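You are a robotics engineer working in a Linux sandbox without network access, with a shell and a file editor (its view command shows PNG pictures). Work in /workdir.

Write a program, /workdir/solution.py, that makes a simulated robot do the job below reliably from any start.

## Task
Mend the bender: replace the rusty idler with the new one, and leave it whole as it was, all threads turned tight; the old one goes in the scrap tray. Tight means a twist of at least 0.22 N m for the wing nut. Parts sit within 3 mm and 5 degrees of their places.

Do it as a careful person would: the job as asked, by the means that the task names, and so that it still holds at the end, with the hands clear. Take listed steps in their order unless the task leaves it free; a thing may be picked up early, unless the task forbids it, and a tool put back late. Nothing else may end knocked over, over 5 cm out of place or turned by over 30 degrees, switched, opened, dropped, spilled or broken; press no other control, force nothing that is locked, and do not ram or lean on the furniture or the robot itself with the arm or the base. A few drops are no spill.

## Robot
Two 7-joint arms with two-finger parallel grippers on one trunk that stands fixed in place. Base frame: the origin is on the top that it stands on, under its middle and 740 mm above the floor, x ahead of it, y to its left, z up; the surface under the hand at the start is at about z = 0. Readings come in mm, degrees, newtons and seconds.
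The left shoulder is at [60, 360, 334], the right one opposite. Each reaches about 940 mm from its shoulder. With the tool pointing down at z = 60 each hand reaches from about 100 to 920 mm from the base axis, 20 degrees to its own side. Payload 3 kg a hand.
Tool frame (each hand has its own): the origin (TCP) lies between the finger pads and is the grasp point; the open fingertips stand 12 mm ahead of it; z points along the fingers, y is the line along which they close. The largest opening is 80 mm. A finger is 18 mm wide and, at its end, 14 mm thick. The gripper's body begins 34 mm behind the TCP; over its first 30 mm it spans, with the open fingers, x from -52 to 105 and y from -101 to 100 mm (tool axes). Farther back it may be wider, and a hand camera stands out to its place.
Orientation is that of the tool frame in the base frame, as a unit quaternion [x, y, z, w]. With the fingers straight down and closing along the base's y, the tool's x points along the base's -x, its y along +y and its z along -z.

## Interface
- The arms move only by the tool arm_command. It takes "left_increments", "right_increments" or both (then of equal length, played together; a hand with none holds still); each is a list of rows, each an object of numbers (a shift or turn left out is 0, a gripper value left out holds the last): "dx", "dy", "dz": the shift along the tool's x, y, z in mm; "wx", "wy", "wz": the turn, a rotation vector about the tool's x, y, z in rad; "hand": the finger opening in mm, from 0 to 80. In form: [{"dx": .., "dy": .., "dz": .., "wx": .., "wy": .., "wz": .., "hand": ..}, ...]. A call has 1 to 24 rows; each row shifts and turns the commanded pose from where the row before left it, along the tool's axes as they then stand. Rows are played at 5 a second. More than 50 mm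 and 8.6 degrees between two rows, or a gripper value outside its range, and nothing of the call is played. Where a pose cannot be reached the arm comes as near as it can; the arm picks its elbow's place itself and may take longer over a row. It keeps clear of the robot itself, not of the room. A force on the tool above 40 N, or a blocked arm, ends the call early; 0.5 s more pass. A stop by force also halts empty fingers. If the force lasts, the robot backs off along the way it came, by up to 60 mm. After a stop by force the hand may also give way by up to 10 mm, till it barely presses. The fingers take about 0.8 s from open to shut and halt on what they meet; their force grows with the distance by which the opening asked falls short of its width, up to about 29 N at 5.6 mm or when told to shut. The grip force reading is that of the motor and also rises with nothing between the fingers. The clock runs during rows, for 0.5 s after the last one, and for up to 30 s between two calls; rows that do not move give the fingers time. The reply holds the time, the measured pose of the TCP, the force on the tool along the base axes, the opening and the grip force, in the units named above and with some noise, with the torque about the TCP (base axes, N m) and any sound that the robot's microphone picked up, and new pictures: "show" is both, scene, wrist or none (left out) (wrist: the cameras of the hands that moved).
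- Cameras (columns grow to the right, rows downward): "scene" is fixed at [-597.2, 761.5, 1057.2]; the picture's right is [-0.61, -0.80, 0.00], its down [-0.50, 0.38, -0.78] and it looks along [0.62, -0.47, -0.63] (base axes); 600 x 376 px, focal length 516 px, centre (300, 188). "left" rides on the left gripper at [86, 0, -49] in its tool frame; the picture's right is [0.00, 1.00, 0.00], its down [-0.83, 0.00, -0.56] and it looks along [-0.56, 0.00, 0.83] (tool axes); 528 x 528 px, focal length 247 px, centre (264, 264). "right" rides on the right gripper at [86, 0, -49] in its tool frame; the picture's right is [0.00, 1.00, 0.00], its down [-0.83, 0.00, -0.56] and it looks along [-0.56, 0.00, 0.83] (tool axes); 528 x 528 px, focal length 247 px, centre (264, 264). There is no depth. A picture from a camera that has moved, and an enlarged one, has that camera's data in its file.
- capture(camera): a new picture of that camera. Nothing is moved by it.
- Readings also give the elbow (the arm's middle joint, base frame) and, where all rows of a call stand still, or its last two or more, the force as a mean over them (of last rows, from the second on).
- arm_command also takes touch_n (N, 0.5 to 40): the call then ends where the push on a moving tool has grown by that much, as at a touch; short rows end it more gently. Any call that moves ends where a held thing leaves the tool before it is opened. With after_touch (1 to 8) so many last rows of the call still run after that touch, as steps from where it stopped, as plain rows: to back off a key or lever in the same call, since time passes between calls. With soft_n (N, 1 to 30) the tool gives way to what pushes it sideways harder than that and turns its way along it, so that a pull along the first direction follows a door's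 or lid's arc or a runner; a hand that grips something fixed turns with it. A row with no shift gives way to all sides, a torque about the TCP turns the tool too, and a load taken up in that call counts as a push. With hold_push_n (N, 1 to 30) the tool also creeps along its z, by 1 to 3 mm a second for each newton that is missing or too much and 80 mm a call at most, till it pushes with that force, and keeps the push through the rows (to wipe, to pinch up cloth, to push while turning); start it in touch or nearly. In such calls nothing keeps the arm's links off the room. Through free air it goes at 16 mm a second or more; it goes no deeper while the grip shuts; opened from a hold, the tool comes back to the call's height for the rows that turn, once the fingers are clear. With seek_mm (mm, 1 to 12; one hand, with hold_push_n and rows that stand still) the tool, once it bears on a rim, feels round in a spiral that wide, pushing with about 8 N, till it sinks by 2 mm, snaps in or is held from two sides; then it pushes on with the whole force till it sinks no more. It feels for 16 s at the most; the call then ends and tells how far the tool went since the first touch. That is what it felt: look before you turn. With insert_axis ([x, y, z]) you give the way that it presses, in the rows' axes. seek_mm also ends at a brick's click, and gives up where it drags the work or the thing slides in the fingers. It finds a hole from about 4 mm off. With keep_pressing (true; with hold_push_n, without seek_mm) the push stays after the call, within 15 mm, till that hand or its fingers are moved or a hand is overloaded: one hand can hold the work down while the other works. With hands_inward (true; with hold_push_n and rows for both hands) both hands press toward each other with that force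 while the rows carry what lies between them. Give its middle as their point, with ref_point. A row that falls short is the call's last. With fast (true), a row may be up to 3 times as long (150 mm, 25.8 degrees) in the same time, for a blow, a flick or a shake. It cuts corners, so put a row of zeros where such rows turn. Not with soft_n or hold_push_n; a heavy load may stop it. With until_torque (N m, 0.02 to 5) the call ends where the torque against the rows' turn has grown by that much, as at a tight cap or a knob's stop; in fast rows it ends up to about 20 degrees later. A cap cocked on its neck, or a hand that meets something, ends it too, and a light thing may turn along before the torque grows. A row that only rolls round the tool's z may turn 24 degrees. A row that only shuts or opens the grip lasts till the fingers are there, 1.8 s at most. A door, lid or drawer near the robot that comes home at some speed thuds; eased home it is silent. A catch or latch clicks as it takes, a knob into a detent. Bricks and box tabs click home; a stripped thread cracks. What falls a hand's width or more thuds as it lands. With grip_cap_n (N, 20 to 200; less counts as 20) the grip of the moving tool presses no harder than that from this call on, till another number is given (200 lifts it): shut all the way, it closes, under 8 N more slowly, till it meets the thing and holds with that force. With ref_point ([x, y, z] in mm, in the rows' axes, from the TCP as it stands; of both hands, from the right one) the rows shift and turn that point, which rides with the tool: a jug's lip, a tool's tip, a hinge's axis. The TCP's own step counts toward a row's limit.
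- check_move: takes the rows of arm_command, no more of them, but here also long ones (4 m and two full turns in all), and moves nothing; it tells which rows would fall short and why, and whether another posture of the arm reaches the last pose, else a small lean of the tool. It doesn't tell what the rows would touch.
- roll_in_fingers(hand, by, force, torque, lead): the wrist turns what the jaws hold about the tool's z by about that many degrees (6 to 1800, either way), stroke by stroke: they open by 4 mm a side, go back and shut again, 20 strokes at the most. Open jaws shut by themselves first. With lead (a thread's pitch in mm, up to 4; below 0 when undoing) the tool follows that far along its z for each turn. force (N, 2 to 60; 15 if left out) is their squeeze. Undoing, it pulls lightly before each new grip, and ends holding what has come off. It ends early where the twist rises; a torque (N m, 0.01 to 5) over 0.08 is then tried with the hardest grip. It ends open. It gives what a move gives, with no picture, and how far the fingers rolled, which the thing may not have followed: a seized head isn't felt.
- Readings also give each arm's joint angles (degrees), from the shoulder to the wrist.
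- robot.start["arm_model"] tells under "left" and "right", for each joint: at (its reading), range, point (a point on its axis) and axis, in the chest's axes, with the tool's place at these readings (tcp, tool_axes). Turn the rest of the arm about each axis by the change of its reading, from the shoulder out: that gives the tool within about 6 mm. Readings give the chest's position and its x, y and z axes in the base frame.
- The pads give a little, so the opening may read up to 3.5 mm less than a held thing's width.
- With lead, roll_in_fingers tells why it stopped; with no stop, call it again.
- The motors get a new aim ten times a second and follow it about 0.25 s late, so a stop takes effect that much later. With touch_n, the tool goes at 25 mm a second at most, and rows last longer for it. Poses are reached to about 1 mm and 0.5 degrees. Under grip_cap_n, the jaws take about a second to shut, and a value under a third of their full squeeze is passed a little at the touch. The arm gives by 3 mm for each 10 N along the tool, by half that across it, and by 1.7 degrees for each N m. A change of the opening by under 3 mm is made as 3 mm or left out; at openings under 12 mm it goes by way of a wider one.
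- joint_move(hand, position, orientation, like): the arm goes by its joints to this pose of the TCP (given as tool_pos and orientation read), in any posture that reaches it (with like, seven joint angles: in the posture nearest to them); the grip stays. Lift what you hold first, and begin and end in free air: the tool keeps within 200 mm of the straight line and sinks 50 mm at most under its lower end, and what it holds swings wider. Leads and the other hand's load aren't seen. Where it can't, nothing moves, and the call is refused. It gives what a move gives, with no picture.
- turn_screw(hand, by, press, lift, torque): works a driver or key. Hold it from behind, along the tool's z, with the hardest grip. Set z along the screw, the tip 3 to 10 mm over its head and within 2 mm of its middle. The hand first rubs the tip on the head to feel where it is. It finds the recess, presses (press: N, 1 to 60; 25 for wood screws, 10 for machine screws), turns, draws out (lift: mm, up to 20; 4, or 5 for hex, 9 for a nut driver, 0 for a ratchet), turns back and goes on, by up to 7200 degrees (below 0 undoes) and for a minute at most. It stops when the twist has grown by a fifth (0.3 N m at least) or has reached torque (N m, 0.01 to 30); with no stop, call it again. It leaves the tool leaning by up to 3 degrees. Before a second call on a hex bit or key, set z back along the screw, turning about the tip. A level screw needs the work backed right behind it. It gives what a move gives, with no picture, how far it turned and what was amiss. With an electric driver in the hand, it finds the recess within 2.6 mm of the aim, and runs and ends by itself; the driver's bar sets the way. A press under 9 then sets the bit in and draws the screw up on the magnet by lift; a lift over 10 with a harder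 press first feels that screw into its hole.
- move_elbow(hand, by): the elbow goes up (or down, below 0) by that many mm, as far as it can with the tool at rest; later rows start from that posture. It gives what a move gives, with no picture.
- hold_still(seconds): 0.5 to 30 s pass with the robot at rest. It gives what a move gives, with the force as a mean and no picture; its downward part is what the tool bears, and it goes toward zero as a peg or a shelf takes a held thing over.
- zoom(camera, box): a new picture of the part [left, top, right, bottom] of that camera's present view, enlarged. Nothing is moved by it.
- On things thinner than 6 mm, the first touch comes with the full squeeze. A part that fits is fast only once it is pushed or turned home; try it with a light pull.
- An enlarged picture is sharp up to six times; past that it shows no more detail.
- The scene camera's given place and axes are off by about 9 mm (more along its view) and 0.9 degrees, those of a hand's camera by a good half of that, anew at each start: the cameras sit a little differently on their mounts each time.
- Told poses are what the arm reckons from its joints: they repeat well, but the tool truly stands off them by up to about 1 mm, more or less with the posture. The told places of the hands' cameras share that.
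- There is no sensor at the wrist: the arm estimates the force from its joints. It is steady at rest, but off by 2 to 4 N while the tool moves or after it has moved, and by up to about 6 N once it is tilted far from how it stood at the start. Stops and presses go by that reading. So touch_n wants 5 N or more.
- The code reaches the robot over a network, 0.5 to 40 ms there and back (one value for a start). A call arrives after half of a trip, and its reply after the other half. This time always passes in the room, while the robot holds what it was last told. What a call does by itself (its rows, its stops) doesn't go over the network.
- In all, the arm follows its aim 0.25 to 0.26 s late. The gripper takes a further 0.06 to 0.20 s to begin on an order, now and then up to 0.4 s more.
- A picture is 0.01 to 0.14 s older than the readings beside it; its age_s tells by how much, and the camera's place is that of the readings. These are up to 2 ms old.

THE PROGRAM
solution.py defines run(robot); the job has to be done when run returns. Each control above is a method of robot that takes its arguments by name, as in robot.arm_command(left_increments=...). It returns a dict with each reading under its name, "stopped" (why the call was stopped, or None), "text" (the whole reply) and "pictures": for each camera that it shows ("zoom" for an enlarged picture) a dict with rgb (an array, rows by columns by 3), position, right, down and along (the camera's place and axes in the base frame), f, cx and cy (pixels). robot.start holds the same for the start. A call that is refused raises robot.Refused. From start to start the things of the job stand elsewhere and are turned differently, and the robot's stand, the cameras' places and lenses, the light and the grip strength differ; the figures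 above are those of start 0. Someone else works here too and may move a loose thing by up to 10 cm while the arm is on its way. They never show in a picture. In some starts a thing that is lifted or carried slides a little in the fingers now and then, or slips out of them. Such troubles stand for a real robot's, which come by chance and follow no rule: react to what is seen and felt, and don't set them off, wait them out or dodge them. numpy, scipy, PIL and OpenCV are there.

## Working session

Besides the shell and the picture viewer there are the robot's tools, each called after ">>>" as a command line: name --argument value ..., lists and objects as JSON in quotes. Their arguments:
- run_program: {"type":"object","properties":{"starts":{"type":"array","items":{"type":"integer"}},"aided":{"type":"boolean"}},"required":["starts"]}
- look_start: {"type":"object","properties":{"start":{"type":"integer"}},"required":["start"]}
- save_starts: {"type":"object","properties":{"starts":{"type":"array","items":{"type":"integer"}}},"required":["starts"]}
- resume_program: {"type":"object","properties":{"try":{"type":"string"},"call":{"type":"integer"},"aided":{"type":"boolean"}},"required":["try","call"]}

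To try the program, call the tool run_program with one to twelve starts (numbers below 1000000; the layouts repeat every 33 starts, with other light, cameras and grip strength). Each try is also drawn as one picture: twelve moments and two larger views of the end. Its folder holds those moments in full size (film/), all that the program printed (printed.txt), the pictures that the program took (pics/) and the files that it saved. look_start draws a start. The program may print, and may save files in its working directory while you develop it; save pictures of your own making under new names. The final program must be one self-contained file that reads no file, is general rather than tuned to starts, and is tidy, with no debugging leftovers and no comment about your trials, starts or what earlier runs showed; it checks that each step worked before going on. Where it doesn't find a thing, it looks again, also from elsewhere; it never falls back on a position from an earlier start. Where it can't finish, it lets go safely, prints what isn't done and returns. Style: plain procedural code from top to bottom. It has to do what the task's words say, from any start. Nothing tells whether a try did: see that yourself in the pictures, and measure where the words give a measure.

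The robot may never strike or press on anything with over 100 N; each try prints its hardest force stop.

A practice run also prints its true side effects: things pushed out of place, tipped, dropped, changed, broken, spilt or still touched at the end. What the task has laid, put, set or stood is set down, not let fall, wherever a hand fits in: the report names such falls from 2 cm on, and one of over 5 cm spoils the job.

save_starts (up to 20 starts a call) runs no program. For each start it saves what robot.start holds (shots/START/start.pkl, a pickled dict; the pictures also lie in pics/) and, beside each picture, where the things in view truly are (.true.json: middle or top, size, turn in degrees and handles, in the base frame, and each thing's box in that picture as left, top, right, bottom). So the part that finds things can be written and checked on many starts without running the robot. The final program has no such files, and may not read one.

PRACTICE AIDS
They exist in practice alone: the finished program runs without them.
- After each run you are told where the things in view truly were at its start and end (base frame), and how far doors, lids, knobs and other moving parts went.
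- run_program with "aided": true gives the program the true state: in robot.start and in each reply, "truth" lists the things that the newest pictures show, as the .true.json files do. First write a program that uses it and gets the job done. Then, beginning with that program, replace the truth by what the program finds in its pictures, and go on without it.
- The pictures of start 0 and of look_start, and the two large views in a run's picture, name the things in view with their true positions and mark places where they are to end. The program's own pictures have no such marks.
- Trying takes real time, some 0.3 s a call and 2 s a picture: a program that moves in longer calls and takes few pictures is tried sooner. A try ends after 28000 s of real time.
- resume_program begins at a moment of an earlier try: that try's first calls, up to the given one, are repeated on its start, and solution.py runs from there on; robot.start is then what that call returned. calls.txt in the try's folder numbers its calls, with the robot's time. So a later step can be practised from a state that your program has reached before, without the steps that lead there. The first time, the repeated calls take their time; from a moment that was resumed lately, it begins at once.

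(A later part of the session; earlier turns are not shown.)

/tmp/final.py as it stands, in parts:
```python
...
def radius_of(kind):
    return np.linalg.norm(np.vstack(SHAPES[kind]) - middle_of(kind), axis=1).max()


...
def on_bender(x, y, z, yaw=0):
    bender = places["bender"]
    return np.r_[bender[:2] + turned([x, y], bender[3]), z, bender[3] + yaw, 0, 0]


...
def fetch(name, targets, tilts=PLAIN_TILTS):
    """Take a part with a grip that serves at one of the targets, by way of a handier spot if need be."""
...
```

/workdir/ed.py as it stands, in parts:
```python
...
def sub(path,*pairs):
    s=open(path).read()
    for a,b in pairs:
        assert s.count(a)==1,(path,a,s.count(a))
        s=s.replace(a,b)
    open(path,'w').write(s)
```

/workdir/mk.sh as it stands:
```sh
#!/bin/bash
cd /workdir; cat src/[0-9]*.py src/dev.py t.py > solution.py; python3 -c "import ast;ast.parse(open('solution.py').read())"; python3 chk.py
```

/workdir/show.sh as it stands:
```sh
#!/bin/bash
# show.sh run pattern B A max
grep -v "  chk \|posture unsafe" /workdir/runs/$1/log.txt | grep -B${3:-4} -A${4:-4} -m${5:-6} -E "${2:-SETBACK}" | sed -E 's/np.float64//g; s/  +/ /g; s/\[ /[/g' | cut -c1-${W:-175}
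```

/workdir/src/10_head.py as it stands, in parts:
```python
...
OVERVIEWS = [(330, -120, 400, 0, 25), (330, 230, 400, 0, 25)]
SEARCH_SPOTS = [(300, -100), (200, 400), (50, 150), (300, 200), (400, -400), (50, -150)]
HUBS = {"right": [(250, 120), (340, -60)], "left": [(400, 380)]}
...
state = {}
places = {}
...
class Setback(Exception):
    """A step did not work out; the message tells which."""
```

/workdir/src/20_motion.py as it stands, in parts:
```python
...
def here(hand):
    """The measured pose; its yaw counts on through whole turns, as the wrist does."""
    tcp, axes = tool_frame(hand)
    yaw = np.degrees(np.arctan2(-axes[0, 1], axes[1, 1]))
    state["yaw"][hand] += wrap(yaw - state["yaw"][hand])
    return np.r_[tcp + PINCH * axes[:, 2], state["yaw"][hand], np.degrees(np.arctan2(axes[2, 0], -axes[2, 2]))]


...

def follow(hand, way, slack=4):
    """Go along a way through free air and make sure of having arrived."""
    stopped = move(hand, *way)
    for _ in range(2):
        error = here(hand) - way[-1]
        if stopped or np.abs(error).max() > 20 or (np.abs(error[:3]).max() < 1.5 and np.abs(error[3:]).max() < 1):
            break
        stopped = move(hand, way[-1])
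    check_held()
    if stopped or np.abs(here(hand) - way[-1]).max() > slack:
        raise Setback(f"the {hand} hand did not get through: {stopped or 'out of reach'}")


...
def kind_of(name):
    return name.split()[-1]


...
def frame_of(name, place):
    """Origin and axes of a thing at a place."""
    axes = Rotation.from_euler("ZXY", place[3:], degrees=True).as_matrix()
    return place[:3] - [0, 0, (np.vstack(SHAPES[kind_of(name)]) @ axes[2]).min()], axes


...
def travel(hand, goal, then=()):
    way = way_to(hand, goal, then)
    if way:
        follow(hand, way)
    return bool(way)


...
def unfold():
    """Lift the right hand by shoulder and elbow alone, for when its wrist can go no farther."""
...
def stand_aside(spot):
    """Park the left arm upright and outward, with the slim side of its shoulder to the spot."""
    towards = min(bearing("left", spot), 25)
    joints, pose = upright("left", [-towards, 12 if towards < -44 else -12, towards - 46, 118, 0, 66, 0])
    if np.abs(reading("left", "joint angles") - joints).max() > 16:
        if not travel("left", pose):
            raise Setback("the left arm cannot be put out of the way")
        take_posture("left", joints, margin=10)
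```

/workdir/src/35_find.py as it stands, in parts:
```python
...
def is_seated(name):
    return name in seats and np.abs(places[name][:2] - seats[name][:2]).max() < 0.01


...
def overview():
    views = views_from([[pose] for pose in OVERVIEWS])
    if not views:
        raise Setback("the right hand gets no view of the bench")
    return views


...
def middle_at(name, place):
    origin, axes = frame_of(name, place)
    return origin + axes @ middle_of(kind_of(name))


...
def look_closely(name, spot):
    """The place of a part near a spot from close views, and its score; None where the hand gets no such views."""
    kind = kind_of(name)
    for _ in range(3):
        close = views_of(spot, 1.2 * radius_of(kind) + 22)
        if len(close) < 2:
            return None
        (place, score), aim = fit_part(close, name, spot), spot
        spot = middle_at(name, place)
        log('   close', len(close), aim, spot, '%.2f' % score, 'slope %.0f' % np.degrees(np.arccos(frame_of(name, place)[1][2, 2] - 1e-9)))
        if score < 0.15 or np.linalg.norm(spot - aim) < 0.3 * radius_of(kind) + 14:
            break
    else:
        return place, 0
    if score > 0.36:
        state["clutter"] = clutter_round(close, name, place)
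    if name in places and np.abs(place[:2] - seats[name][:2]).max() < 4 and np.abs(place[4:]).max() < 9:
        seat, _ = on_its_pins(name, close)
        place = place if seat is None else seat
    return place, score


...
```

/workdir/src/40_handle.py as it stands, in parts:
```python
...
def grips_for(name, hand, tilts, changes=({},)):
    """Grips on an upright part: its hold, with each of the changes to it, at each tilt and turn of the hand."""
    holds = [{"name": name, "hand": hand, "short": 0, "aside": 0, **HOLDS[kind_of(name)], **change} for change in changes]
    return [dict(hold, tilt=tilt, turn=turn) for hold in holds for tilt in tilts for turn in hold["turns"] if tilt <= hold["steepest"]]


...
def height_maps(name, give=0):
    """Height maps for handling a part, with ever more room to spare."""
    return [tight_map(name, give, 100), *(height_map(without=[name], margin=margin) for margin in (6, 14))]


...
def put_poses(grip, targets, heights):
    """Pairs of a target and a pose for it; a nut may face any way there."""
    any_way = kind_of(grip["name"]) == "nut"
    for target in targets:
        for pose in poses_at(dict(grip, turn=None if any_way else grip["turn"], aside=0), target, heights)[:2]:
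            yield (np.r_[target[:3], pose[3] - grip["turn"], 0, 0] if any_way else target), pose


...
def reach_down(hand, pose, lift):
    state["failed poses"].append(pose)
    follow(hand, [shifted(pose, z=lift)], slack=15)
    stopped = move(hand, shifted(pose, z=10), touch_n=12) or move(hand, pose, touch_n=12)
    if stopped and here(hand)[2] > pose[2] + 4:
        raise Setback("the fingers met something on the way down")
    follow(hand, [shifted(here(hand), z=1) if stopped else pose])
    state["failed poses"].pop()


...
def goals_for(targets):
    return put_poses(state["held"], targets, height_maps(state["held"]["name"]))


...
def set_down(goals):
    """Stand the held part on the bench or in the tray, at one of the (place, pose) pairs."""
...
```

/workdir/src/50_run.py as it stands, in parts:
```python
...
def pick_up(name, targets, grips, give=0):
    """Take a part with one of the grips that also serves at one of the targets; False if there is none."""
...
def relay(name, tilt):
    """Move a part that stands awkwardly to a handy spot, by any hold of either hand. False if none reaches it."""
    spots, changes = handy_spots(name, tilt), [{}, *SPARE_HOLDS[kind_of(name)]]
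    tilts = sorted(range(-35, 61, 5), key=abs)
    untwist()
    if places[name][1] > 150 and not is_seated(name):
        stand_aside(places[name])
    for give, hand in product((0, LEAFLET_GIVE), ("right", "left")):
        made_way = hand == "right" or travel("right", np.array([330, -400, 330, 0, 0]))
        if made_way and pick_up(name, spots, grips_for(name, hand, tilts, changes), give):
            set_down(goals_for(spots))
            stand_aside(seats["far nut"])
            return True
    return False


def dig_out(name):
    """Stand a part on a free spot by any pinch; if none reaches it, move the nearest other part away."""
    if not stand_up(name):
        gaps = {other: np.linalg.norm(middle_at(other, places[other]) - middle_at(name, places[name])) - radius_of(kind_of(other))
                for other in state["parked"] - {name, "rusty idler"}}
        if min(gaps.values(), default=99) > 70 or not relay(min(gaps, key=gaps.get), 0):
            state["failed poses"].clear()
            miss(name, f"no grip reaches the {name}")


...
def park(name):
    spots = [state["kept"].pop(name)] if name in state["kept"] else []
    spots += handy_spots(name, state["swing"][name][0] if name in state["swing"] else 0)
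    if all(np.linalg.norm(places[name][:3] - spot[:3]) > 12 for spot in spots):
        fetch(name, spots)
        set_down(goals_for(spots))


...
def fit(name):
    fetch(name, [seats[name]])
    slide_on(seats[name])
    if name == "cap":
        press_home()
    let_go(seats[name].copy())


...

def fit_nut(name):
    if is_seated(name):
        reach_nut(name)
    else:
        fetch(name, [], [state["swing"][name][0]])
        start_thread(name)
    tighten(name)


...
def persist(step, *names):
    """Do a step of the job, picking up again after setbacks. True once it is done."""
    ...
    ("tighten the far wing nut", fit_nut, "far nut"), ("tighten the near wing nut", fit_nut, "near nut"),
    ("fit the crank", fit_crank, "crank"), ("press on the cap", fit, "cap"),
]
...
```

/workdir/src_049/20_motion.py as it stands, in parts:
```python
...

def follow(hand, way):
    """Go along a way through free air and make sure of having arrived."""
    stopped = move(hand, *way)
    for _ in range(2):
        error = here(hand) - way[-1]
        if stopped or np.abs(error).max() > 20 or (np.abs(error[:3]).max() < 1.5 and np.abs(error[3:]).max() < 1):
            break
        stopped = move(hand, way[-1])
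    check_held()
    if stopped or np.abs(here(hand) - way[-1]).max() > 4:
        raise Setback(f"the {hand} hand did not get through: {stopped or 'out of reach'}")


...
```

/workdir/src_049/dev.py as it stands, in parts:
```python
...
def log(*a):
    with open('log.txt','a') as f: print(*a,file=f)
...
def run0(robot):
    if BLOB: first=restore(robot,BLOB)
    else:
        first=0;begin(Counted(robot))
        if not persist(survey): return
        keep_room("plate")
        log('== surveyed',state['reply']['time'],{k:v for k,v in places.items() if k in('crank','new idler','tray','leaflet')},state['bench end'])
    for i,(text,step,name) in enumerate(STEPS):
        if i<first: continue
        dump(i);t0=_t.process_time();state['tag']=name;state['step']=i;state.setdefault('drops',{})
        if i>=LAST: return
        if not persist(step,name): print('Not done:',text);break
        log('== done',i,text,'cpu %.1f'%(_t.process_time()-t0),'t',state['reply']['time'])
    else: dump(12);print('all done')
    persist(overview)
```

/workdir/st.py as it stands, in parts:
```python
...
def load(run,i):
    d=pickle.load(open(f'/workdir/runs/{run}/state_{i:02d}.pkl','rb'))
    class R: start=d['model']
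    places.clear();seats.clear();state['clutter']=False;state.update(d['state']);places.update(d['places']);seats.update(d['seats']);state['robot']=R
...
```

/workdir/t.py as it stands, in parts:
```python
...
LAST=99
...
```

```bash
cd /workdir && python3 - <<'E'
from ed import sub
sub('src/10_head.py',
('''SEARCH_SPOTS =''','''RIGHT_ASIDE = np.array([330, -400, 330, 0, 0])
SEARCH_SPOTS ='''))
sub('src/20_motion.py',
('def follow(hand, way, slack=4):','def follow(hand, way):'),('.max() > slack:','.max() > 4:'),
('''> 16:
        if not travel("left", pose):''','''> 16:
        if here("right")[1] > 150:
            travel("right", RIGHT_ASIDE)
        if not travel("left", pose):'''))
sub('src/40_handle.py',(', slack=15)',')'))
sub('src/35_find.py',('''    if not views:
        raise Setback("the right hand gets no''','''    if not views:
        unfold()
        raise Setback("the right hand gets no'''),
("np.arccos(frame_of(name, place)[1][2, 2] - 1e-9)","np.arccos(frame_of(name, place)[1][2, 2] * 0.99999)"))
sub('src/50_run.py',
('''        made_way = hand == "right" or travel("right", np.array([330, -400, 330, 0, 0]))
        if made_way and pick_up(name, spots, grips_for(name, hand, tilts, changes), give):
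            set_down(goals_for(spots))
''','''        targets = spots if hand == "right" else sorted(spots, key=lambda spot: abs(spot[1] - 100))
        if (hand == "right" or travel("right", RIGHT_ASIDE)) and pick_up(name, targets, grips_for(name, hand, tilts, changes), give):
            set_down(goals_for(targets))
'''),
('''        gaps = {other: np.linalg.norm(middle_at(other, places[other]) - middle_at(name, places[name])) - radius_of(kind_of(other))
                for other in state["parked"] - {name, "rusty idler"}}
''','''        movable = state["parked"] - {name, "rusty idler"} | ({"crank"} if name == "cap" else set())
        gaps = {other: np.linalg.norm(middle_at(other, places[other]) - middle_at(name, places[name])) - radius_of(kind_of(other))
                for other in movable}
'''),
('''def fit_nut(name):''','''def fit_cap(name):
    """Press the cap on; a crank that had to make way for it goes on again first."""
    if not is_seated("crank"):
        park(name)
        if not persist(fit_crank, "crank"):
            raise Setback("the crank is not on its shaft")
    fit(name)


def fit_nut(name):'''),
('("press on the cap", fit, "cap")','("press on the cap", fit_cap, "cap")'))
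E
./res.sh t_job.py - ; grep -n "DROP\|SETB\|== done" runs/050_start260/log.txt | head -20 | cut -c1-100; grep -n "1744\|1814\." runs/050_start260/calls.txt | head -5
```

```text
20:== done 0 take off the cap cpu 2.2 t 93.4
25:== done 1 take off the crank cpu 0.7 t 118.6
82:== done 2 undo the near wing nut cpu 2.5 t 348.9
121:== done 3 undo the far wing nut cpu 2.1 t 527.0
126:== done 4 take off the top plate cpu 0.6 t 551.4
137:== done 5 put the rusty idler in the scrap tray cpu 3.3 t 600.9
181:== done 6 fit the new idler cpu 3.0 t 655.7
191:== done 7 fit the top plate cpu 0.2 t 686.3
196:SETBACK the far nut slipped out of the fingers
207:SETBACK the far nut slipped out of the fingers
215:SETBACK the fingers did not close on the far nut
291:== done 8 tighten the far wing nut cpu 117.9 t 1289.7
360:== done 9 tighten the near wing nut cpu 0.5 t 1537.2
374:== done 10 fit the crank cpu 0.6 t 1608.8
379:SETBACK the cap slipped out of the fingers
388:SETBACK no grip reaches the cap
398:SETBACK the cap slipped out of the fingers
407:SETBACK no grip reaches the cap
416:SETBACK no grip reaches the cap
568:SETBACK the cap is not to be seen
1071:1071 1744.1 s arm_command
1072:1072 1744.1 s check_move
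1109:1109 1814.3 s arm_command
1744:1744 2395.7 s arm_command
```

```bash
cd /workdir && python3 - <<'E'
from ed import sub
sub('src/dev.py',("        if i>=LAST: return\n","        if i>=LAST: return\n        if 'hook' in globals(): hook(i)\n"))
E
cat > t_cap.py <<'E'
DROP=0;DROPS=()
def hook(i):
    if i==10:
        spot=on_bender(*([101,-13] if RNG.random()<0.6 else [80,-44]),0)
        def put(name):
            if not any(put_poses(grips_for(name,'right',[0])[0],[spot],height_maps(name))): return
            fetch(name,[spot]);set_down(goals_for([spot]));log('HOOK cap put',spot)
        persist(put,'cap')
E
./res.sh t_cap.py -
```

```text
(no output)
```

>>> run_program --starts '[240,247,231,234,236,238,239,241,233,252,255,262]' --aided true

```text
start 240: the program ran to its end; ended at 2058 s after 1383 calls; force stops 0; side effects: none; picture: runs/051_start240/film.png
truly, at the start (base frame, mm): top plate middle [122.0, 150.0, 57.0], turned -90.0 degrees; crank middle [175.0, 150.0, 100.0], turned 0.0 degrees; wing nut middle [120.0, 242.0, 65.0], turned -90.0 degrees; shaft cap middle [137.0, 150.0, 102.0], turned -90.0 degrees; scrap tray top [160.0, -170.0, 4.0], turned -90.0 degrees; rolled hoop middle [460.0, -310.0, 10.0], turned -90.0 degrees; rolled hoop middle [440.0, -150.0, 10.0], turned -90.0 degrees; leaflet middle [403.0, 225.0, 133.0], turned -77.0 degrees
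truly, at the end (base frame, mm): drive roller middle [136.0, 150.0, 59.0], turned -90.0 degrees; top plate middle [121.0, 150.0, 57.0], turned -90.0 degrees; crank middle [175.0, 150.0, 100.0], turned 0.0 degrees; wing nut middle [120.0, 242.0, 65.0], turned -57.0 degrees; wing nut middle [120.0, 58.0, 65.0], turned -133.0 degrees; shaft cap middle [137.0, 150.0, 102.0], turned -94.0 degrees; rusty idler middle [176.0, -150.0, 19.0], turned -26.0 degrees; scrap tray top [160.0, -170.0, 4.0], turned -90.0 degrees; leaflet middle [403.0, 225.0, 133.0], turned -77.0 degrees
the near nut slipped out of the fingers
the cap was hard to get at
all done

start 247: the program ran to its end; ended at 1851 s after 1271 calls; force stops 0; side effects: none; picture: runs/051_start247/film.png
truly, at the start (base frame, mm): idler middle [106.0, 192.0, 31.0], turned -90.0 degrees; top plate middle [122.0, 150.0, 57.0], turned -90.0 degrees; crank middle [175.0, 150.0, 100.0], turned 0.0 degrees; wing nut middle [120.0, 242.0, 65.0], turned -90.0 degrees; wing nut middle [120.0, 58.0, 65.0], turned -90.0 degrees; shaft cap middle [137.0, 150.0, 102.0], turned -90.0 degrees; rusty idler middle [106.0, 108.0, 31.0], turned -90.0 degrees; scrap tray top [160.0, -170.0, 4.0], turned -90.0 degrees; leaflet middle [385.0, 409.0, 133.0], turned -85.0 degrees; rolled hoop middle [460.0, -310.0, 10.0], turned -90.0 degrees; rolled hoop middle [440.0, -150.0, 10.0], turned -90.0 degrees; scrap tray middle [160.0, -170.0, 15.0], turned -90.0 degrees
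truly, at the end (base frame, mm): idler middle [106.0, 192.0, 31.0], turned -90.0 degrees; idler middle [106.0, 108.0, 31.0], turned -163.0 degrees; drive roller middle [137.0, 150.0, 59.0], turned -91.0 degrees; top plate middle [122.0, 150.0, 57.0], turned -90.0 degrees; crank middle [176.0, 149.0, 100.0], turned -1.0 degrees; wing nut middle [120.0, 242.0, 65.0], turned -38.0 degrees; wing nut middle [120.0, 58.0, 65.0], turned -123.0 degrees; shaft cap middle [138.0, 150.0, 102.0], turned -91.0 degrees; rusty idler middle [176.0, -151.0, 19.0], turned -157.0 degrees; scrap tray top [160.0, -170.0, 4.0], turned -90.0 degrees; leaflet middle [385.0, 409.0, 133.0], turned -85.0 degrees
the cap was hard to get at
all done

start 231: the program ran to its end; ended at 1757 s after 1170 calls; force stops 0; side effects: none; picture: runs/051_start231/film.png
truly, at the start (base frame, mm): idler middle [106.0, 192.0, 31.0], turned -90.0 degrees; idler middle [232.0, 94.0, 15.0], turned -100.0 degrees; top plate middle [122.0, 150.0, 57.0], turned -90.0 degrees; crank middle [175.0, 150.0, 100.0], turned 0.0 degrees; wing nut middle [120.0, 242.0, 65.0], turned -90.0 degrees; wing nut middle [120.0, 58.0, 65.0], turned -90.0 degrees; shaft cap middle [137.0, 150.0, 102.0], turned -90.0 degrees; rusty idler middle [106.0, 108.0, 31.0], turned -90.0 degrees; scrap tray top [160.0, -170.0, 4.0], turned -90.0 degrees; rolled hoop middle [460.0, -310.0, 10.0], turned -90.0 degrees; rolled hoop middle [440.0, -150.0, 10.0], turned -90.0 degrees; leaflet middle [429.0, 367.0, 133.0], turned -84.0 degrees; scrap tray middle [160.0, -170.0, 15.0], turned -90.0 degrees
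truly, at the end (base frame, mm): idler middle [106.0, 192.0, 31.0], turned -90.0 degrees; idler middle [106.0, 108.0, 31.0], turned -141.0 degrees; drive roller middle [137.0, 150.0, 59.0], turned -91.0 degrees; top plate middle [122.0, 150.0, 57.0], turned -90.0 degrees; crank middle [176.0, 149.0, 100.0], turned -1.0 degrees; wing nut middle [120.0, 242.0, 65.0], turned 142.0 degrees; wing nut middle [120.0, 58.0, 65.0], turned -103.0 degrees; shaft cap middle [138.0, 150.0, 102.0], turned 51.0 degrees; rusty idler middle [177.0, -152.0, 19.0], turned -156.0 degrees; scrap tray top [160.0, -170.0, 4.0], turned -90.0 degrees; leaflet middle [429.0, 367.0, 133.0], turned -84.0 degrees
the cap was hard to get at
all done

start 234: the program ran to its end; ended at 2136 s after 3007 calls; force stops 1, the hardest at 51 N; side effects: none; picture: runs/051_start234/film.png
truly, at the start (base frame, mm): idler middle [106.0, 192.0, 31.0], turned -90.0 degrees; idler middle [206.0, 415.0, 15.0], turned 90.0 degrees; top plate middle [122.0, 150.0, 57.0], turned -90.0 degrees; crank middle [175.0, 150.0, 100.0], turned 0.0 degrees; wing nut middle [120.0, 58.0, 65.0], turned -90.0 degrees; shaft cap middle [137.0, 150.0, 102.0], turned -90.0 degrees; rusty idler middle [106.0, 108.0, 31.0], turned -90.0 degrees; scrap tray top [160.0, -170.0, 4.0], turned -90.0 degrees; rolled hoop middle [460.0, -310.0, 10.0], turned -90.0 degrees; rolled hoop middle [440.0, -150.0, 10.0], turned -90.0 degrees; leaflet middle [422.0, 374.0, 133.0], turned -88.0 degrees; scrap tray middle [160.0, -170.0, 15.0], turned -90.0 degrees
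truly, at the end (base frame, mm): idler middle [106.0, 192.0, 31.0], turned -90.0 degrees; idler middle [106.0, 108.0, 31.0], turned 42.0 degrees; drive roller middle [137.0, 150.0, 59.0], turned -88.0 degrees; top plate middle [122.0, 150.0, 57.0], turned -90.0 degrees; crank middle [176.0, 151.0, 100.0], turned 2.0 degrees; wing nut middle [120.0, 242.0, 65.0], turned -56.0 degrees; wing nut middle [120.0, 58.0, 65.0], turned -108.0 degrees; shaft cap middle [138.0, 150.0, 102.0], turned -98.0 degrees; rusty idler middle [175.0, -150.0, 19.0], turned -155.0 degrees; scrap tray top [160.0, -170.0, 4.0], turned -90.0 degrees; leaflet middle [422.0, 374.0, 133.0], turned -88.0 degrees
the hand met something at the far nut
the new idler slipped out of the fingers
the cap was hard to get at
all done

start 236: the program ran to its end; ended at 1882 s after 1277 calls; force stops 1, the hardest at 40 N; side effects: none; picture: runs/051_start236/film.png
truly, at the start (base frame, mm): crank middle [175.0, 150.0, 100.0], turned 0.0 degrees; leaflet middle [409.0, 412.0, 133.0], turned -93.0 degrees; rolled hoop middle [460.0, -310.0, 10.0], turned -90.0 degrees; rolled hoop middle [440.0, -150.0, 10.0], turned -90.0 degrees
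truly, at the end (base frame, mm): idler middle [106.0, 192.0, 31.0], turned -90.0 degrees; drive roller middle [137.0, 150.0, 59.0], turned -92.0 degrees; top plate middle [122.0, 150.0, 57.0], turned -90.0 degrees; crank middle [176.0, 149.0, 100.0], turned -2.0 degrees; wing nut middle [120.0, 242.0, 65.0], turned -59.0 degrees; wing nut middle [120.0, 58.0, 65.0], turned -114.0 degrees; shaft cap middle [137.0, 150.0, 102.0], turned -98.0 degrees; rusty idler middle [176.0, -149.0, 19.0], turned -157.0 degrees; scrap tray top [160.0, -170.0, 4.0], turned -90.0 degrees; leaflet middle [409.0, 412.0, 133.0], turned -93.0 degrees
the fingers did not close on the near nut
the cap was hard to get at
all done

start 238: the program ran to its end; ended at 1827 s after 1240 calls; force stops 0; side effects: none; picture: runs/051_start238/film.png
truly, at the start (base frame, mm): idler middle [106.0, 192.0, 31.0], turned -90.0 degrees; idler middle [235.0, 101.0, 15.0], turned 97.0 degrees; top plate middle [122.0, 150.0, 57.0], turned -90.0 degrees; crank middle [175.0, 150.0, 100.0], turned 0.0 degrees; wing nut middle [120.0, 242.0, 65.0], turned -90.0 degrees; wing nut middle [120.0, 58.0, 65.0], turned -90.0 degrees; shaft cap middle [137.0, 150.0, 102.0], turned -90.0 degrees; scrap tray top [160.0, -170.0, 4.0], turned -90.0 degrees; rolled hoop middle [460.0, -310.0, 10.0], turned -90.0 degrees; leaflet middle [401.0, 337.0, 133.0], turned -95.0 degrees; rolled hoop middle [440.0, -150.0, 10.0], turned -90.0 degrees; scrap tray middle [160.0, -170.0, 15.0], turned -90.0 degrees
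truly, at the end (base frame, mm): idler middle [106.0, 192.0, 31.0], turned -90.0 degrees; idler middle [106.0, 108.0, 31.0], turned 77.0 degrees; drive roller middle [136.0, 150.0, 59.0], turned -90.0 degrees; top plate middle [121.0, 149.0, 57.0], turned -90.0 degrees; crank middle [175.0, 150.0, 101.0], turned 0.0 degrees; wing nut middle [120.0, 242.0, 65.0], turned -53.0 degrees; wing nut middle [120.0, 58.0, 65.0], turned -121.0 degrees; shaft cap middle [136.0, 150.0, 102.0], turned -171.0 degrees; rusty idler middle [173.0, -154.0, 19.0], turned -154.0 degrees; scrap tray top [160.0, -170.0, 4.0], turned -90.0 degrees; leaflet middle [401.0, 337.0, 133.0], turned -95.0 degrees
the fingers did not close on the new idler
the cap was hard to get at
all done

start 239: the program ran to its end; ended at 1902 s after 1315 calls; force stops 0; side effects: none; picture: runs/051_start239/film.png
truly, at the start (base frame, mm): idler middle [106.0, 192.0, 31.0], turned -90.0 degrees; idler middle [17.0, 150.0, 15.0], turned -119.0 degrees; top plate middle [122.0, 150.0, 57.0], turned -90.0 degrees; crank middle [175.0, 150.0, 100.0], turned 0.0 degrees; wing nut middle [120.0, 242.0, 65.0], turned -90.0 degrees; wing nut middle [120.0, 58.0, 65.0], turned -90.0 degrees; shaft cap middle [137.0, 150.0, 102.0], turned -90.0 degrees; scrap tray top [160.0, -170.0, 4.0], turned -90.0 degrees; rolled hoop middle [460.0, -310.0, 10.0], turned -90.0 degrees; leaflet middle [400.0, 269.0, 133.0], turned -106.0 degrees; rolled hoop middle [440.0, -150.0, 10.0], turned -90.0 degrees
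truly, at the end (base frame, mm): idler middle [106.0, 192.0, 31.0], turned -90.0 degrees; drive roller middle [137.0, 150.0, 59.0], turned -89.0 degrees; top plate middle [122.0, 149.0, 57.0], turned -90.0 degrees; crank middle [176.0, 150.0, 100.0], turned 1.0 degrees; wing nut middle [120.0, 242.0, 65.0], turned -68.0 degrees; wing nut middle [120.0, 58.0, 65.0], turned -110.0 degrees; shaft cap middle [137.0, 150.0, 102.0], turned -103.0 degrees; rusty idler middle [175.0, -150.0, 19.0], turned 45.0 degrees; scrap tray top [160.0, -170.0, 4.0], turned -90.0 degrees; leaflet middle [400.0, 269.0, 133.0], turned -106.0 degrees
the fingers did not close on the cap
the cap was hard to get at
all done

start 241: the program ran to its end; ended at 2097 s after 1395 calls; force stops 1, the hardest at 40 N; side effects: none; picture: runs/051_start241/film.png
truly, at the start (base frame, mm): idler middle [106.0, 192.0, 31.0], turned -90.0 degrees; idler middle [262.0, 65.0, 15.0], turned 33.0 degrees; top plate middle [122.0, 150.0, 57.0], turned -90.0 degrees; crank middle [175.0, 150.0, 100.0], turned 0.0 degrees; wing nut middle [120.0, 242.0, 65.0], turned -90.0 degrees; wing nut middle [120.0, 58.0, 65.0], turned -90.0 degrees; shaft cap middle [137.0, 150.0, 102.0], turned -90.0 degrees; rusty idler middle [106.0, 108.0, 31.0], turned -90.0 degrees; scrap tray top [160.0, -170.0, 4.0], turned -90.0 degrees; leaflet middle [379.0, 405.0, 133.0], turned -77.0 degrees; rolled hoop middle [460.0, -310.0, 10.0], turned -90.0 degrees; rolled hoop middle [440.0, -150.0, 10.0], turned -90.0 degrees
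truly, at the end (base frame, mm): idler middle [106.0, 192.0, 31.0], turned -90.0 degrees; idler middle [106.0, 108.0, 31.0], turned 22.0 degrees; drive roller middle [136.0, 150.0, 59.0], turned -92.0 degrees; top plate middle [122.0, 149.0, 57.0], turned -90.0 degrees; crank middle [175.0, 148.0, 101.0], turned -2.0 degrees; wing nut middle [120.0, 242.0, 65.0], turned 139.0 degrees; wing nut middle [120.0, 58.0, 65.0], turned 69.0 degrees; shaft cap middle [137.0, 150.0, 102.0], turned -90.0 degrees; rusty idler middle [175.0, -149.0, 19.0], turned -32.0 degrees; scrap tray top [160.0, -170.0, 4.0], turned -90.0 degrees; leaflet middle [379.0, 405.0, 133.0], turned -77.0 degrees
the fingers did not close on the plate
the near nut slipped out of the fingers
the fingers did not close on the near nut
the near nut slipped out of the fingers
the cap was hard to get at
all done

start 233: the program ran to its end; ended at 1300 s after 827 calls; force stops 0; side effects: none; picture: runs/051_start233/film.png
truly, at the start (base frame, mm): idler middle [156.0, 142.0, 31.0], turned -90.0 degrees; idler middle [218.0, 300.0, 15.0], turned -11.0 degrees; top plate middle [172.0, 100.0, 57.0], turned -90.0 degrees; crank middle [225.0, 100.0, 100.0], turned 0.0 degrees; wing nut middle [170.0, 192.0, 65.0], turned -90.0 degrees; wing nut middle [170.0, 8.0, 65.0], turned -90.0 degrees; shaft cap middle [187.0, 100.0, 102.0], turned -90.0 degrees; rusty idler middle [156.0, 58.0, 31.0], turned -90.0 degrees; leaflet middle [389.0, 169.0, 133.0], turned -90.0 degrees; rolled hoop middle [490.0, -200.0, 10.0], turned -90.0 degrees
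truly, at the end (base frame, mm): idler middle [156.0, 142.0, 31.0], turned -90.0 degrees; idler middle [156.0, 58.0, 31.0], turned -47.0 degrees; drive roller middle [186.0, 100.0, 59.0], turned -88.0 degrees; top plate middle [171.0, 99.0, 57.0], turned -90.0 degrees; crank middle [225.0, 101.0, 101.0], turned 2.0 degrees; wing nut middle [170.0, 192.0, 65.0], turned 0.0 degrees; wing nut middle [170.0, 8.0, 65.0], turned -6.0 degrees; shaft cap middle [186.0, 100.0, 101.0], turned -88.0 degrees; rusty idler middle [225.0, -200.0, 19.0], turned 48.0 degrees; scrap tray top [210.0, -220.0, 4.0], turned -90.0 degrees; leaflet middle [389.0, 169.0, 133.0], turned -90.0 degrees
the plate slipped out of the fingers
all done

start 252: the program ran to its end; ended at 1364 s after 827 calls; force stops 0; side effects: none; picture: runs/051_start252/film.png
truly, at the start (base frame, mm): idler middle [156.0, 142.0, 31.0], turned -90.0 degrees; idler middle [301.0, 240.0, 15.0], turned 29.0 degrees; top plate middle [171.0, 100.0, 57.0], turned -90.0 degrees; crank middle [225.0, 100.0, 100.0], turned 0.0 degrees; wing nut middle [170.0, 192.0, 65.0], turned -90.0 degrees; wing nut middle [170.0, 8.0, 65.0], turned -90.0 degrees; shaft cap middle [187.0, 100.0, 102.0], turned -90.0 degrees; rusty idler middle [156.0, 58.0, 31.0], turned -90.0 degrees; scrap tray top [210.0, -220.0, 4.0], turned -90.0 degrees; leaflet middle [475.0, 349.0, 133.0], turned -96.0 degrees; rolled hoop middle [490.0, -200.0, 10.0], turned -90.0 degrees; rolled hoop middle [510.0, -360.0, 10.0], turned -90.0 degrees
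truly, at the end (base frame, mm): idler middle [156.0, 142.0, 31.0], turned -90.0 degrees; idler middle [156.0, 58.0, 31.0], turned -4.0 degrees; drive roller middle [187.0, 100.0, 59.0], turned -90.0 degrees; top plate middle [172.0, 100.0, 57.0], turned -90.0 degrees; crank middle [226.0, 100.0, 100.0], turned 0.0 degrees; wing nut middle [170.0, 192.0, 65.0], turned 1.0 degrees; wing nut middle [170.0, 8.0, 65.0], turned 11.0 degrees; shaft cap middle [187.0, 100.0, 102.0], turned -90.0 degrees; rusty idler middle [225.0, -199.0, 19.0], turned 45.0 degrees; scrap tray top [210.0, -220.0, 4.0], turned -90.0 degrees; leaflet middle [475.0, 349.0, 133.0], turned -96.0 degrees
the cap was hard to get at
all done

start 255: the program ran to its end; ended at 1686 s after 992 calls; force stops 0; side effects: none; picture: runs/051_start255/film.png
truly, at the start (base frame, mm): idler middle [156.0, 42.0, 31.0], turned -90.0 degrees; idler middle [41.0, 141.0, 15.0], turned 170.0 degrees; top plate middle [172.0, 0.0, 57.0], turned -90.0 degrees; crank middle [225.0, 0.0, 100.0], turned 0.0 degrees; wing nut middle [170.0, 92.0, 65.0], turned -90.0 degrees; wing nut middle [170.0, -92.0, 65.0], turned -90.0 degrees; shaft cap middle [187.0, 0.0, 102.0], turned -90.0 degrees; rusty idler middle [156.0, -42.0, 31.0], turned -90.0 degrees; scrap tray top [210.0, -320.0, 4.0], turned -90.0 degrees; rolled hoop middle [490.0, -300.0, 10.0], turned -90.0 degrees; rolled hoop middle [510.0, -460.0, 10.0], turned -90.0 degrees; leaflet middle [423.0, 274.0, 133.0], turned -82.0 degrees
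truly, at the end (base frame, mm): idler middle [156.0, 42.0, 31.0], turned -90.0 degrees; idler middle [156.0, -42.0, 31.0], turned 58.0 degrees; drive roller middle [186.0, 0.0, 59.0], turned -90.0 degrees; top plate middle [171.0, 0.0, 57.0], turned -90.0 degrees; crank middle [225.0, -1.0, 100.0], turned 0.0 degrees; wing nut middle [170.0, 92.0, 65.0], turned 166.0 degrees; wing nut middle [170.0, -92.0, 65.0], turned -49.0 degrees; shaft cap middle [187.0, 0.0, 102.0], turned -90.0 degrees; rusty idler middle [226.0, -298.0, 19.0], turned -166.0 degrees; scrap tray top [210.0, -320.0, 4.0], turned -90.0 degrees; leaflet middle [423.0, 274.0, 133.0], turned -82.0 degrees
the far nut slipped out of the fingers
the plate slipped out of the fingers
the new idler slipped out of the fingers
the cap was hard to get at
all done

start 262: the program ran to its end; ended at 1516 s after 915 calls; force stops 0; side effects: none; picture: runs/051_start262/film.png
truly, at the start (base frame, mm): idler middle [156.0, 42.0, 31.0], turned -90.0 degrees; idler middle [125.0, 211.0, 15.0], turned 105.0 degrees; top plate middle [172.0, 0.0, 57.0], turned -90.0 degrees; crank middle [225.0, 0.0, 100.0], turned 0.0 degrees; wing nut middle [170.0, 92.0, 65.0], turned -90.0 degrees; wing nut middle [170.0, -92.0, 65.0], turned -90.0 degrees; shaft cap middle [187.0, 0.0, 102.0], turned -90.0 degrees; rusty idler middle [156.0, -42.0, 31.0], turned -90.0 degrees; scrap tray top [210.0, -320.0, 4.0], turned -90.0 degrees; leaflet middle [414.0, 116.0, 133.0], turned -84.0 degrees; rolled hoop middle [490.0, -300.0, 10.0], turned -90.0 degrees; rolled hoop middle [510.0, -460.0, 10.0], turned -90.0 degrees
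truly, at the end (base frame, mm): idler middle [156.0, 42.0, 31.0], turned -90.0 degrees; idler middle [156.0, -41.0, 31.0], turned 77.0 degrees; drive roller middle [186.0, 0.0, 59.0], turned -90.0 degrees; top plate middle [171.0, 0.0, 57.0], turned -90.0 degrees; crank middle [225.0, 0.0, 101.0], turned 0.0 degrees; wing nut middle [170.0, 92.0, 65.0], turned 2.0 degrees; wing nut middle [170.0, -92.0, 65.0], turned -49.0 degrees; shaft cap middle [186.0, 0.0, 102.0], turned 25.0 degrees; rusty idler middle [224.0, -300.0, 19.0], turned -90.0 degrees; scrap tray top [210.0, -320.0, 4.0], turned -90.0 degrees; leaflet middle [414.0, 116.0, 133.0], turned -84.0 degrees
the fingers did not close on the plate
the cap was hard to get at
all done
```

```bash
cd /workdir; cp -r src src_051; ./show.sh 051_start234 "SETBACK the hand met" 7 3 1 | cut -c1-200; grep -c chk runs/051_start234/log.txt; grep "== done" runs/051_start234/log.txt | cut -c1-70 | tr '\n' ';'; echo; for r in runs/05[01]_*; do echo -n "$(basename $r): "; grep -B1 "== done [89]" $r/log.txt | grep twist | tr -d '\n'; echo; done
```

```text
stroke 62 53.5 416 [118.7 242.8 66.2 -32.7 32. ] F -2.7 -3.2 -0.9 Tz 0.14 w 38.2 [49, 37, 33, 120, 34, 21, 75] 
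 grasp -80 420 [118.8 242.8 65.1 -51.7 31.9] F 3.1 0.9 -2.4 Tz 0.33 w 38.3 [50, 37, 36, 124, 45, 6, 83] 
stroke 19 53.5 421 [118.7 242.7 65.2 -32.3 31.8] F 0.1 -1.2 -3.0 Tz 0.03 w 38.3 [49, 37, 32, 120, 34, 21, 76] 
 grasp -18 427 [119.3 243.7 65.5 -94.5 32. ] F -0.8 1.0 -4.3 Tz 0.11 w 16.0 [53, 45, 44, 121, 66, -28, 102] 
stroke 62 53.8 429 [118.1 243.2 65.6 -32.8 31.7] F -4.3 0.8 -2.3 Tz 0.02 w 16.0 [51, 36, 31, 120, 36, 21, 75] 
 grasp 20 433 [119.1 243.1 66.2 -70.7 32.1] F 2.3 1.9 -2.7 Tz 0.16 w 15.8 [50, 40, 41, 124, 58, -10, 88] 
stroke 38 53.9 435 [118.6 242.8 66.4 -32.5 32. ] F -2.7 -4.2 -2.1 Tz -0.11 w 15.7 [51, 36, 31, 120, 37, 22, 74] 
SETBACK the hand met something at the far nut
 438 [119.7 243. 68.5 -66. 32.5] F 2.9 1.1 -2.4 Tz 0.29 w 51.7 [50, 38, 39, 124, 57, -5, 85] STOP in row 7 (left hand): the arm was blocked (arm near the other arm); the 
posture 456 [455.8 717.9 355.7 51.4 0.2] F 0.0 0.6 -2.0 Tz 0.05 w 72.0 [60, 14, -107, 118, 14, 67, -2] 
 swing 467 [330.4 230.2 400.2 -0. 25. ] F -0.3 -0.6 -1.3 Tz -0.02 w 79.7 [46, 27, 16, 71, 15, 95, 62] 
1635
== done 0 take off the cap cpu 1.7 t 124.7;== done 1 take off the crank cpu 0.5 t 153.5;== done 2 undo the near wing nut cpu 2.1 t 379.7;== done 3 undo the far wing nut cpu 6.9 t 810.5;== done 4 take off the top plate cpu 0.8 t 836.6;== done 5 put the rusty idler in the scrap tray cpu 4.6 t 888.8;== done 6 fit the new idler cpu 45.7 t 1145.0;== done 7 fit the top plate cpu 0.3 t 1172.7;== done 8 tighten the far wing nut cpu 1.1 t 1563.3;== done 9 tighten the near wing nut cpu 0.7 t 1809.4;== done 10 fit the crank cpu 1.0 t 1885.0;== done 11 press on the cap cpu 38.0 t 2123.8;
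050_start213:    twist 0.45 True   twist 0.42 True
050_start232:    twist 0.65 True   twist 0.51 True
050_start240: 
050_start242:    twist 0.46 True   twist 0.47 False
050_start247: 
050_start248:    twist 0.52 False   twist 0.60 True
050_start251:    twist 0.59 True   twist 0.51 True
050_start253:    twist 0.69 True   twist 0.62 True
050_start254:    twist 0.73 True   twist 0.80 True
050_start259:    twist 0.48 True   twist 0.55 True
050_start260:    twist 0.42 True   twist 0.59 True
050_start261:    twist 0.69 True   twist 0.68 True
051_start231:    twist 0.56 True   twist 0.54 True
051_start233:    twist 0.43 True   twist 0.72 True
051_start234:    twist 0.37 True   twist 0.50 True
051_start236:    twist 0.44 True   twist 0.53 True
051_start238:    twist 0.80 True   twist 0.71 True
051_start239:    twist 0.47 True   twist 0.72 True
051_start240:    twist 0.63 True   twist 0.64 True
051_start241:    twist 0.60 True   twist 0.62 True
051_start247:    twist 0.51 True   twist 0.82 True
051_start252:    twist 0.56 True   twist 0.66 True
051_start255:    twist 0.65 True   twist 0.53 True
051_start262:    twist 0.68 True   twist 0.55 True
```

```bash
cd /workdir && grep -n "^posture\|== surv\|== done [0-3]\|SETBACK" runs/051_start234/log.txt | sed 's/  */ /g' | cut -c1-170 | head -14; grep -c "left hand): the arm was blocked" runs/0[45]*/log.txt | grep -v ":0"; sed -n '/== done 2/,/SETBACK/p' runs/051_start234/log.txt | grep -v chk | sed 's/  */ /g' | cut -c1-150 | head -14
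```

```text
1:posture unsafe left [ 60.6 12. -106.6 118. 12.6 66. 0. ]
121:posture 90 [526.2 679. 312.9 49.2 -2.2] F 0.3 -0.1 -0.9 Tz 0.21 w 79.9 [-1, 2, -37, 120, 15, 55, 4] STOP (left hand): the force on the tool passed its limit at 51 N (
122:== surveyed 90.3 {'leaflet': array([421.8, 376.3, 0. , 1.9, 0. , 0. ]), 'tray': array([ 160.9, -168.7, 0. , 0.4, 0. , 0. ]), 'crank': array([135.3, 151.5, 67. , -0.9,
131:== done 0 take off the cap cpu 1.7 t 124.7
136:== done 1 take off the crank cpu 0.5 t 153.5
195:== done 2 undo the near wing nut cpu 2.1 t 379.7
214:SETBACK the hand met something at the far nut
216:posture 456 [455.8 717.9 355.7 51.4 0.2] F 0.0 0.6 -2.0 Tz 0.05 w 72.0 [60, 14, -107, 118, 14, 67, -2] 
323:== done 3 undo the far wing nut cpu 6.9 t 810.5
711:posture 906 [394.7 732.8 411.5 44. 0.3] F 0.6 -0.8 0.2 Tz 0.0 w 72.0 [-21, -12, -25, 118, -5, 73, 0] 
840:posture refused [ 63. 71.9 23.5 51.3 -2.3 56.9 -88. ] it found no way there; nothing moved
841:SETBACK the new idler slipped out of the fingers
843:posture 954 [456.1 718.2 355.5 51.4 0.1] F 0.1 0.9 -1.5 Tz -0.04 w 72.0 [60, 14, -106, 118, 15, 67, -2] 
988:posture refused [ 40.9 49.8 53.3 74.5 -40.5 88.1 -2.9] it found no way there; nothing moved
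runs/041_start69/log.txt:1
runs/044_start209/log.txt:1
runs/051_start234/log.txt:1
== done 2 undo the near wing nut cpu 2.1 t 379.7
 swing 381 [ 330. -149.8 107.1 82.6 0.2] F -1.3 -0.6 -2.6 Tz 0.08 w 51.7 [67, -7, -32, 166, -11, 20, -37] 
 swing 382 [ 330. -149.9 107.1 82.6 0.2] F 0.2 -1.0 -2.6 Tz -0.02 w 51.7 [54, -6, -18, 166, -6, 20, -41] 
 swing 383 [ 330.1 -149.9 107. 82.6 0.2] F 1.0 0.8 -0.8 Tz -0.01 w 51.7 [44, -6, -6, 166, -2, 19, -43] 
 swing 384 [ 330.1 -149.8 107. 82.6 0.2] F 0.8 0.5 -1.8 Tz 0.06 w 51.7 [38, -6, 0, 166, 0, 19, -44] 
 swing 392 [150.4 218.5 148.1 -38.6 32.1] F 1.4 0.7 -4.3 Tz -0.1 w 51.7 [42, 22, 36, 127, 39, 27, 79] 
range [ 32. -94.6 -32.6]
 grasp 6 401 [119.2 242.9 65.2 -94.6 32. ] F -0.1 0.6 -3.5 Tz 0.06 w 15.7 [53, 45, 44, 121, 65, -28, 103] 
stroke 62 53.2 404 [119.2 242.5 65.2 -32.6 32.1] F -0.1 -0.2 -2.2 Tz -0.08 w 15.5 [49, 37, 33, 120, 35, 21, 75] 
 grasp 20 407 [118.5 243.3 65.4 -46.4 31.8] F -0.4 -2.1 -2.5 Tz 0.1 w 15.8 [50, 36, 34, 123, 43, 10, 81] 
stroke 14 53.3 408 [118.5 243. 65.5 -32.9 32.2] F -2.0 -1.4 -3.4 Tz 0.16 w 15.8 [49, 37, 32, 120, 35, 21, 75] 
 grasp 81 414 [119. 243.4 66. -94.3 31.9] F 2.4 1.5 -2.3 Tz 0.31 w 38.2 [55, 44, 43, 121, 65, -28, 104] 
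stroke 62 53.5 416 [118.7 242.8 66.2 -32.7 32. ] F -2.7 -3.2 -0.9 Tz 0.14 w 38.2 [49, 37, 33, 120, 34, 21, 75] 
 grasp -80 420 [118.8 242.8 65.1 -51.7 31.9] F 3.1 0.9 -2.4 Tz 0.33 w 38.3 [50, 37, 36, 124, 45, 6, 83] 
```

```bash
cd /workdir && grep -H "^posture.*STOP" runs/0[45]*/log.txt | sed 's/  */ /g' | cut -c1-220; grep -l "^posture unsafe left" runs/0[45]*/log.txt | tr '\n' ' '; echo; grep "== surv" runs/051_start234/log.txt | sed 's/.*}//'; head -12 runs/051_start234/calls.txt | tr '\n' ';'; grep -n "joint_move" runs/051_start234/calls.txt | head -4; python3 - <<'E'
import pickle,glob,numpy as np
for s in range(33):
    try: d=pickle.load(open(f'/workdir/shots/{s}/start.pkl','rb'))
    except Exception as e: continue
    print(s,np.round(d['left_tool_pos']).astype(int).tolist(),np.round(d['left_joint angles']).astype(int).tolist(),end=' | ' if s%2==0 else '\n')
E
```

```text
runs/047_start247/log.txt:posture 772 [532.7 645.7 355.6 55.4 9. ] F 0.2 1.6 0.7 Tz 0.01 w 79.9 [27, 1, -67, 115, 32, 70, 0] STOP (left hand): the force on the tool passed its limit at 46 N (the reading 
runs/051_start234/log.txt:posture 90 [526.2 679. 312.9 49.2 -2.2] F 0.3 -0.1 -0.9 Tz 0.21 w 79.9 [-1, 2, -37, 120, 15, 55, 4] STOP (left hand): the force on the tool passed its limit at 51 N (the reading 
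runs/042_start102/log.txt runs/042_start108/log.txt runs/042_start110/log.txt runs/042_start111/log.txt runs/042_start115/log.txt runs/042_start118/log.txt runs/042_start129/log.txt runs/042_start99/log.txt runs/043_start132/log.txt runs/043_start134/log.txt runs/043_start136/log.txt runs/043_start138/log.txt runs/043_start158/log.txt runs/044_start198/log.txt runs/044_start199/log.txt runs/044_start200/log.txt runs/044_start201/log.txt runs/044_start205/log.txt runs/044_start207/log.txt runs/044_start209/log.txt runs/044_start214/log.txt runs/044_start220/log.txt runs/044_start226/log.txt runs/045_start15/log.txt runs/045_start9/log.txt runs/046_start231/log.txt runs/046_start233/log.txt runs/046_start234/log.txt runs/046_start239/log.txt runs/046_start240/log.txt runs/046_start241/log.txt runs/046_start247/log.txt runs/046_start259/log.txt runs/046_start261/log.txt runs/047_start231/log.txt runs/047_start232/log.txt runs/047_start234/log.txt runs/047_start236/log.txt runs/047_start239/log.txt runs/047_start240/log.txt runs/047_start241/log.txt runs/047_start243/log.txt runs/047_start247/log.txt runs/047_start253/log.txt runs/047_start259/log.txt runs/048_start209/log.txt runs/048_start220/log.txt runs/048_start226/log.txt runs/048_start231/log.txt runs/048_start232/log.txt runs/048_start233/log.txt runs/048_start236/log.txt runs/048_start243/log.txt runs/048_start247/log.txt runs/049_start209/log.txt runs/049_start210/log.txt runs/049_start213/log.txt runs/049_start226/log.txt runs/049_start232/log.txt runs/049_start233/log.txt runs/049_start236/log.txt runs/049_start243/log.txt runs/049_start247/log.txt runs/050_start213/log.txt runs/050_start232/log.txt runs/050_start240/log.txt runs/050_start242/log.txt runs/050_start247/log.txt runs/050_start253/log.txt runs/050_start259/log.txt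 runs/050_start261/log.txt runs/051_start231/log.txt runs/051_start233/log.txt runs/051_start234/log.txt runs/051_start236/log.txt runs/051_start238/log.txt runs/051_start239/log.txt runs/051_start240/log.txt runs/051_start241/log.txt runs/051_start247/log.txt runs/051_start255/log.txt 
 580.0
1 1.3 s arm_command;2 2.8 s arm_command;3 2.8 s check_move;4 6.1 s arm_command;5 6.1 s check_move;6 8.9 s arm_command;7 8.9 s capture;8 8.9 s check_move;9 12.2 s arm_command;10 12.2 s capture;11 18.9 s joint_move;12 20.0 s joint_move;11:11 18.9 s joint_move
12:12 20.0 s joint_move
90:90 58.3 s joint_move
91:91 59.3 s joint_move
0 [426, 519, 361] [-23, -27, 0, 142, 0, 65, -24] | 1 [410, 532, 355] [-29, -29, 3, 144, 2, 65, -27]
2 [453, 387, 368] [-5, -29, 1, 142, 0, 67, -4] | 3 [442, 505, 330] [-21, -24, 0, 144, 0, 60, -21]
4 [490, 324, 338] [0, -20, 5, 139, 2, 61, 3] | 5 [316, 463, 329] [3, -56, -22, 162, -19, 73, -4]
6 [579, 332, 300] [0, -3, 3, 127, 0, 56, 3] | 7 [435, 458, 387] [-11, -30, -3, 141, -2, 70, -13]
8 [445, 472, 312] [-19, -24, 2, 147, 1, 58, -17] | 9 [390, 503, 386] [-22, -36, -1, 145, -1, 71, -23]
10 [353, 537, 285] [-33, -34, 2, 159, 1, 55, -32] | 11 [542, 397, 296] [-4, -8, -1, 134, 0, 55, -4]
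12 [360, 544, 290] [-34, -32, 3, 157, 2, 56, -33] | 13 [358, 520, 311] [-26, -37, -2, 157, -1, 60, -27]
14 [444, 504, 322] [-21, -23, 0, 144, 0, 59, -21] | 15 [411, 495, 387] [-19, -33, -2, 142, -1, 70, -20]
16 [444, 504, 384] [-20, -26, -1, 138, 0, 69, -20] | 17 [564, 91, 330] [22, 4, 7, 113, 0, 62, 28]
18 [381, 495, 350] [-22, -37, 0, 151, 0, 66, -22] | 19 [465, 484, 305] [-17, -20, 0, 144, 0, 56, -17]
20 [555, 74, 330] [26, 4, 4, 114, 0, 62, 30] | 21 [428, 319, 338] [2, -32, 4, 149, 3, 63, 4]
22 [432, 514, 347] [-22, -26, 0, 143, 0, 63, -22] | 23 [528, 97, 356] [25, -3, 4, 118, 0, 64, 29]
24 [552, 96, 300] [21, 4, 7, 119, 0, 57, 29] | 25 [452, 528, 342] [-20, -22, -3, 140, -1, 62, -22]
26 [466, 301, 382] [2, -26, 5, 138, 2, 68, 6] | 27 [318, 475, 292] [11, -58, -34, 165, -31, 70, 2]
28 [437, 510, 368] [-18, -26, -3, 140, -2, 66, -20] | 29 [558, 48, 334] [26, 7, 6, 110, -1, 64, 33]
30 [509, 334, 330] [1, -17, 3, 137, 1, 60, 3] | 31 [485, 4, 370] [36, 0, 4, 113, 0, 67, 40]
32 [440, 508, 361] [-22, -26, 0, 141, 0, 65, -21] | 
```

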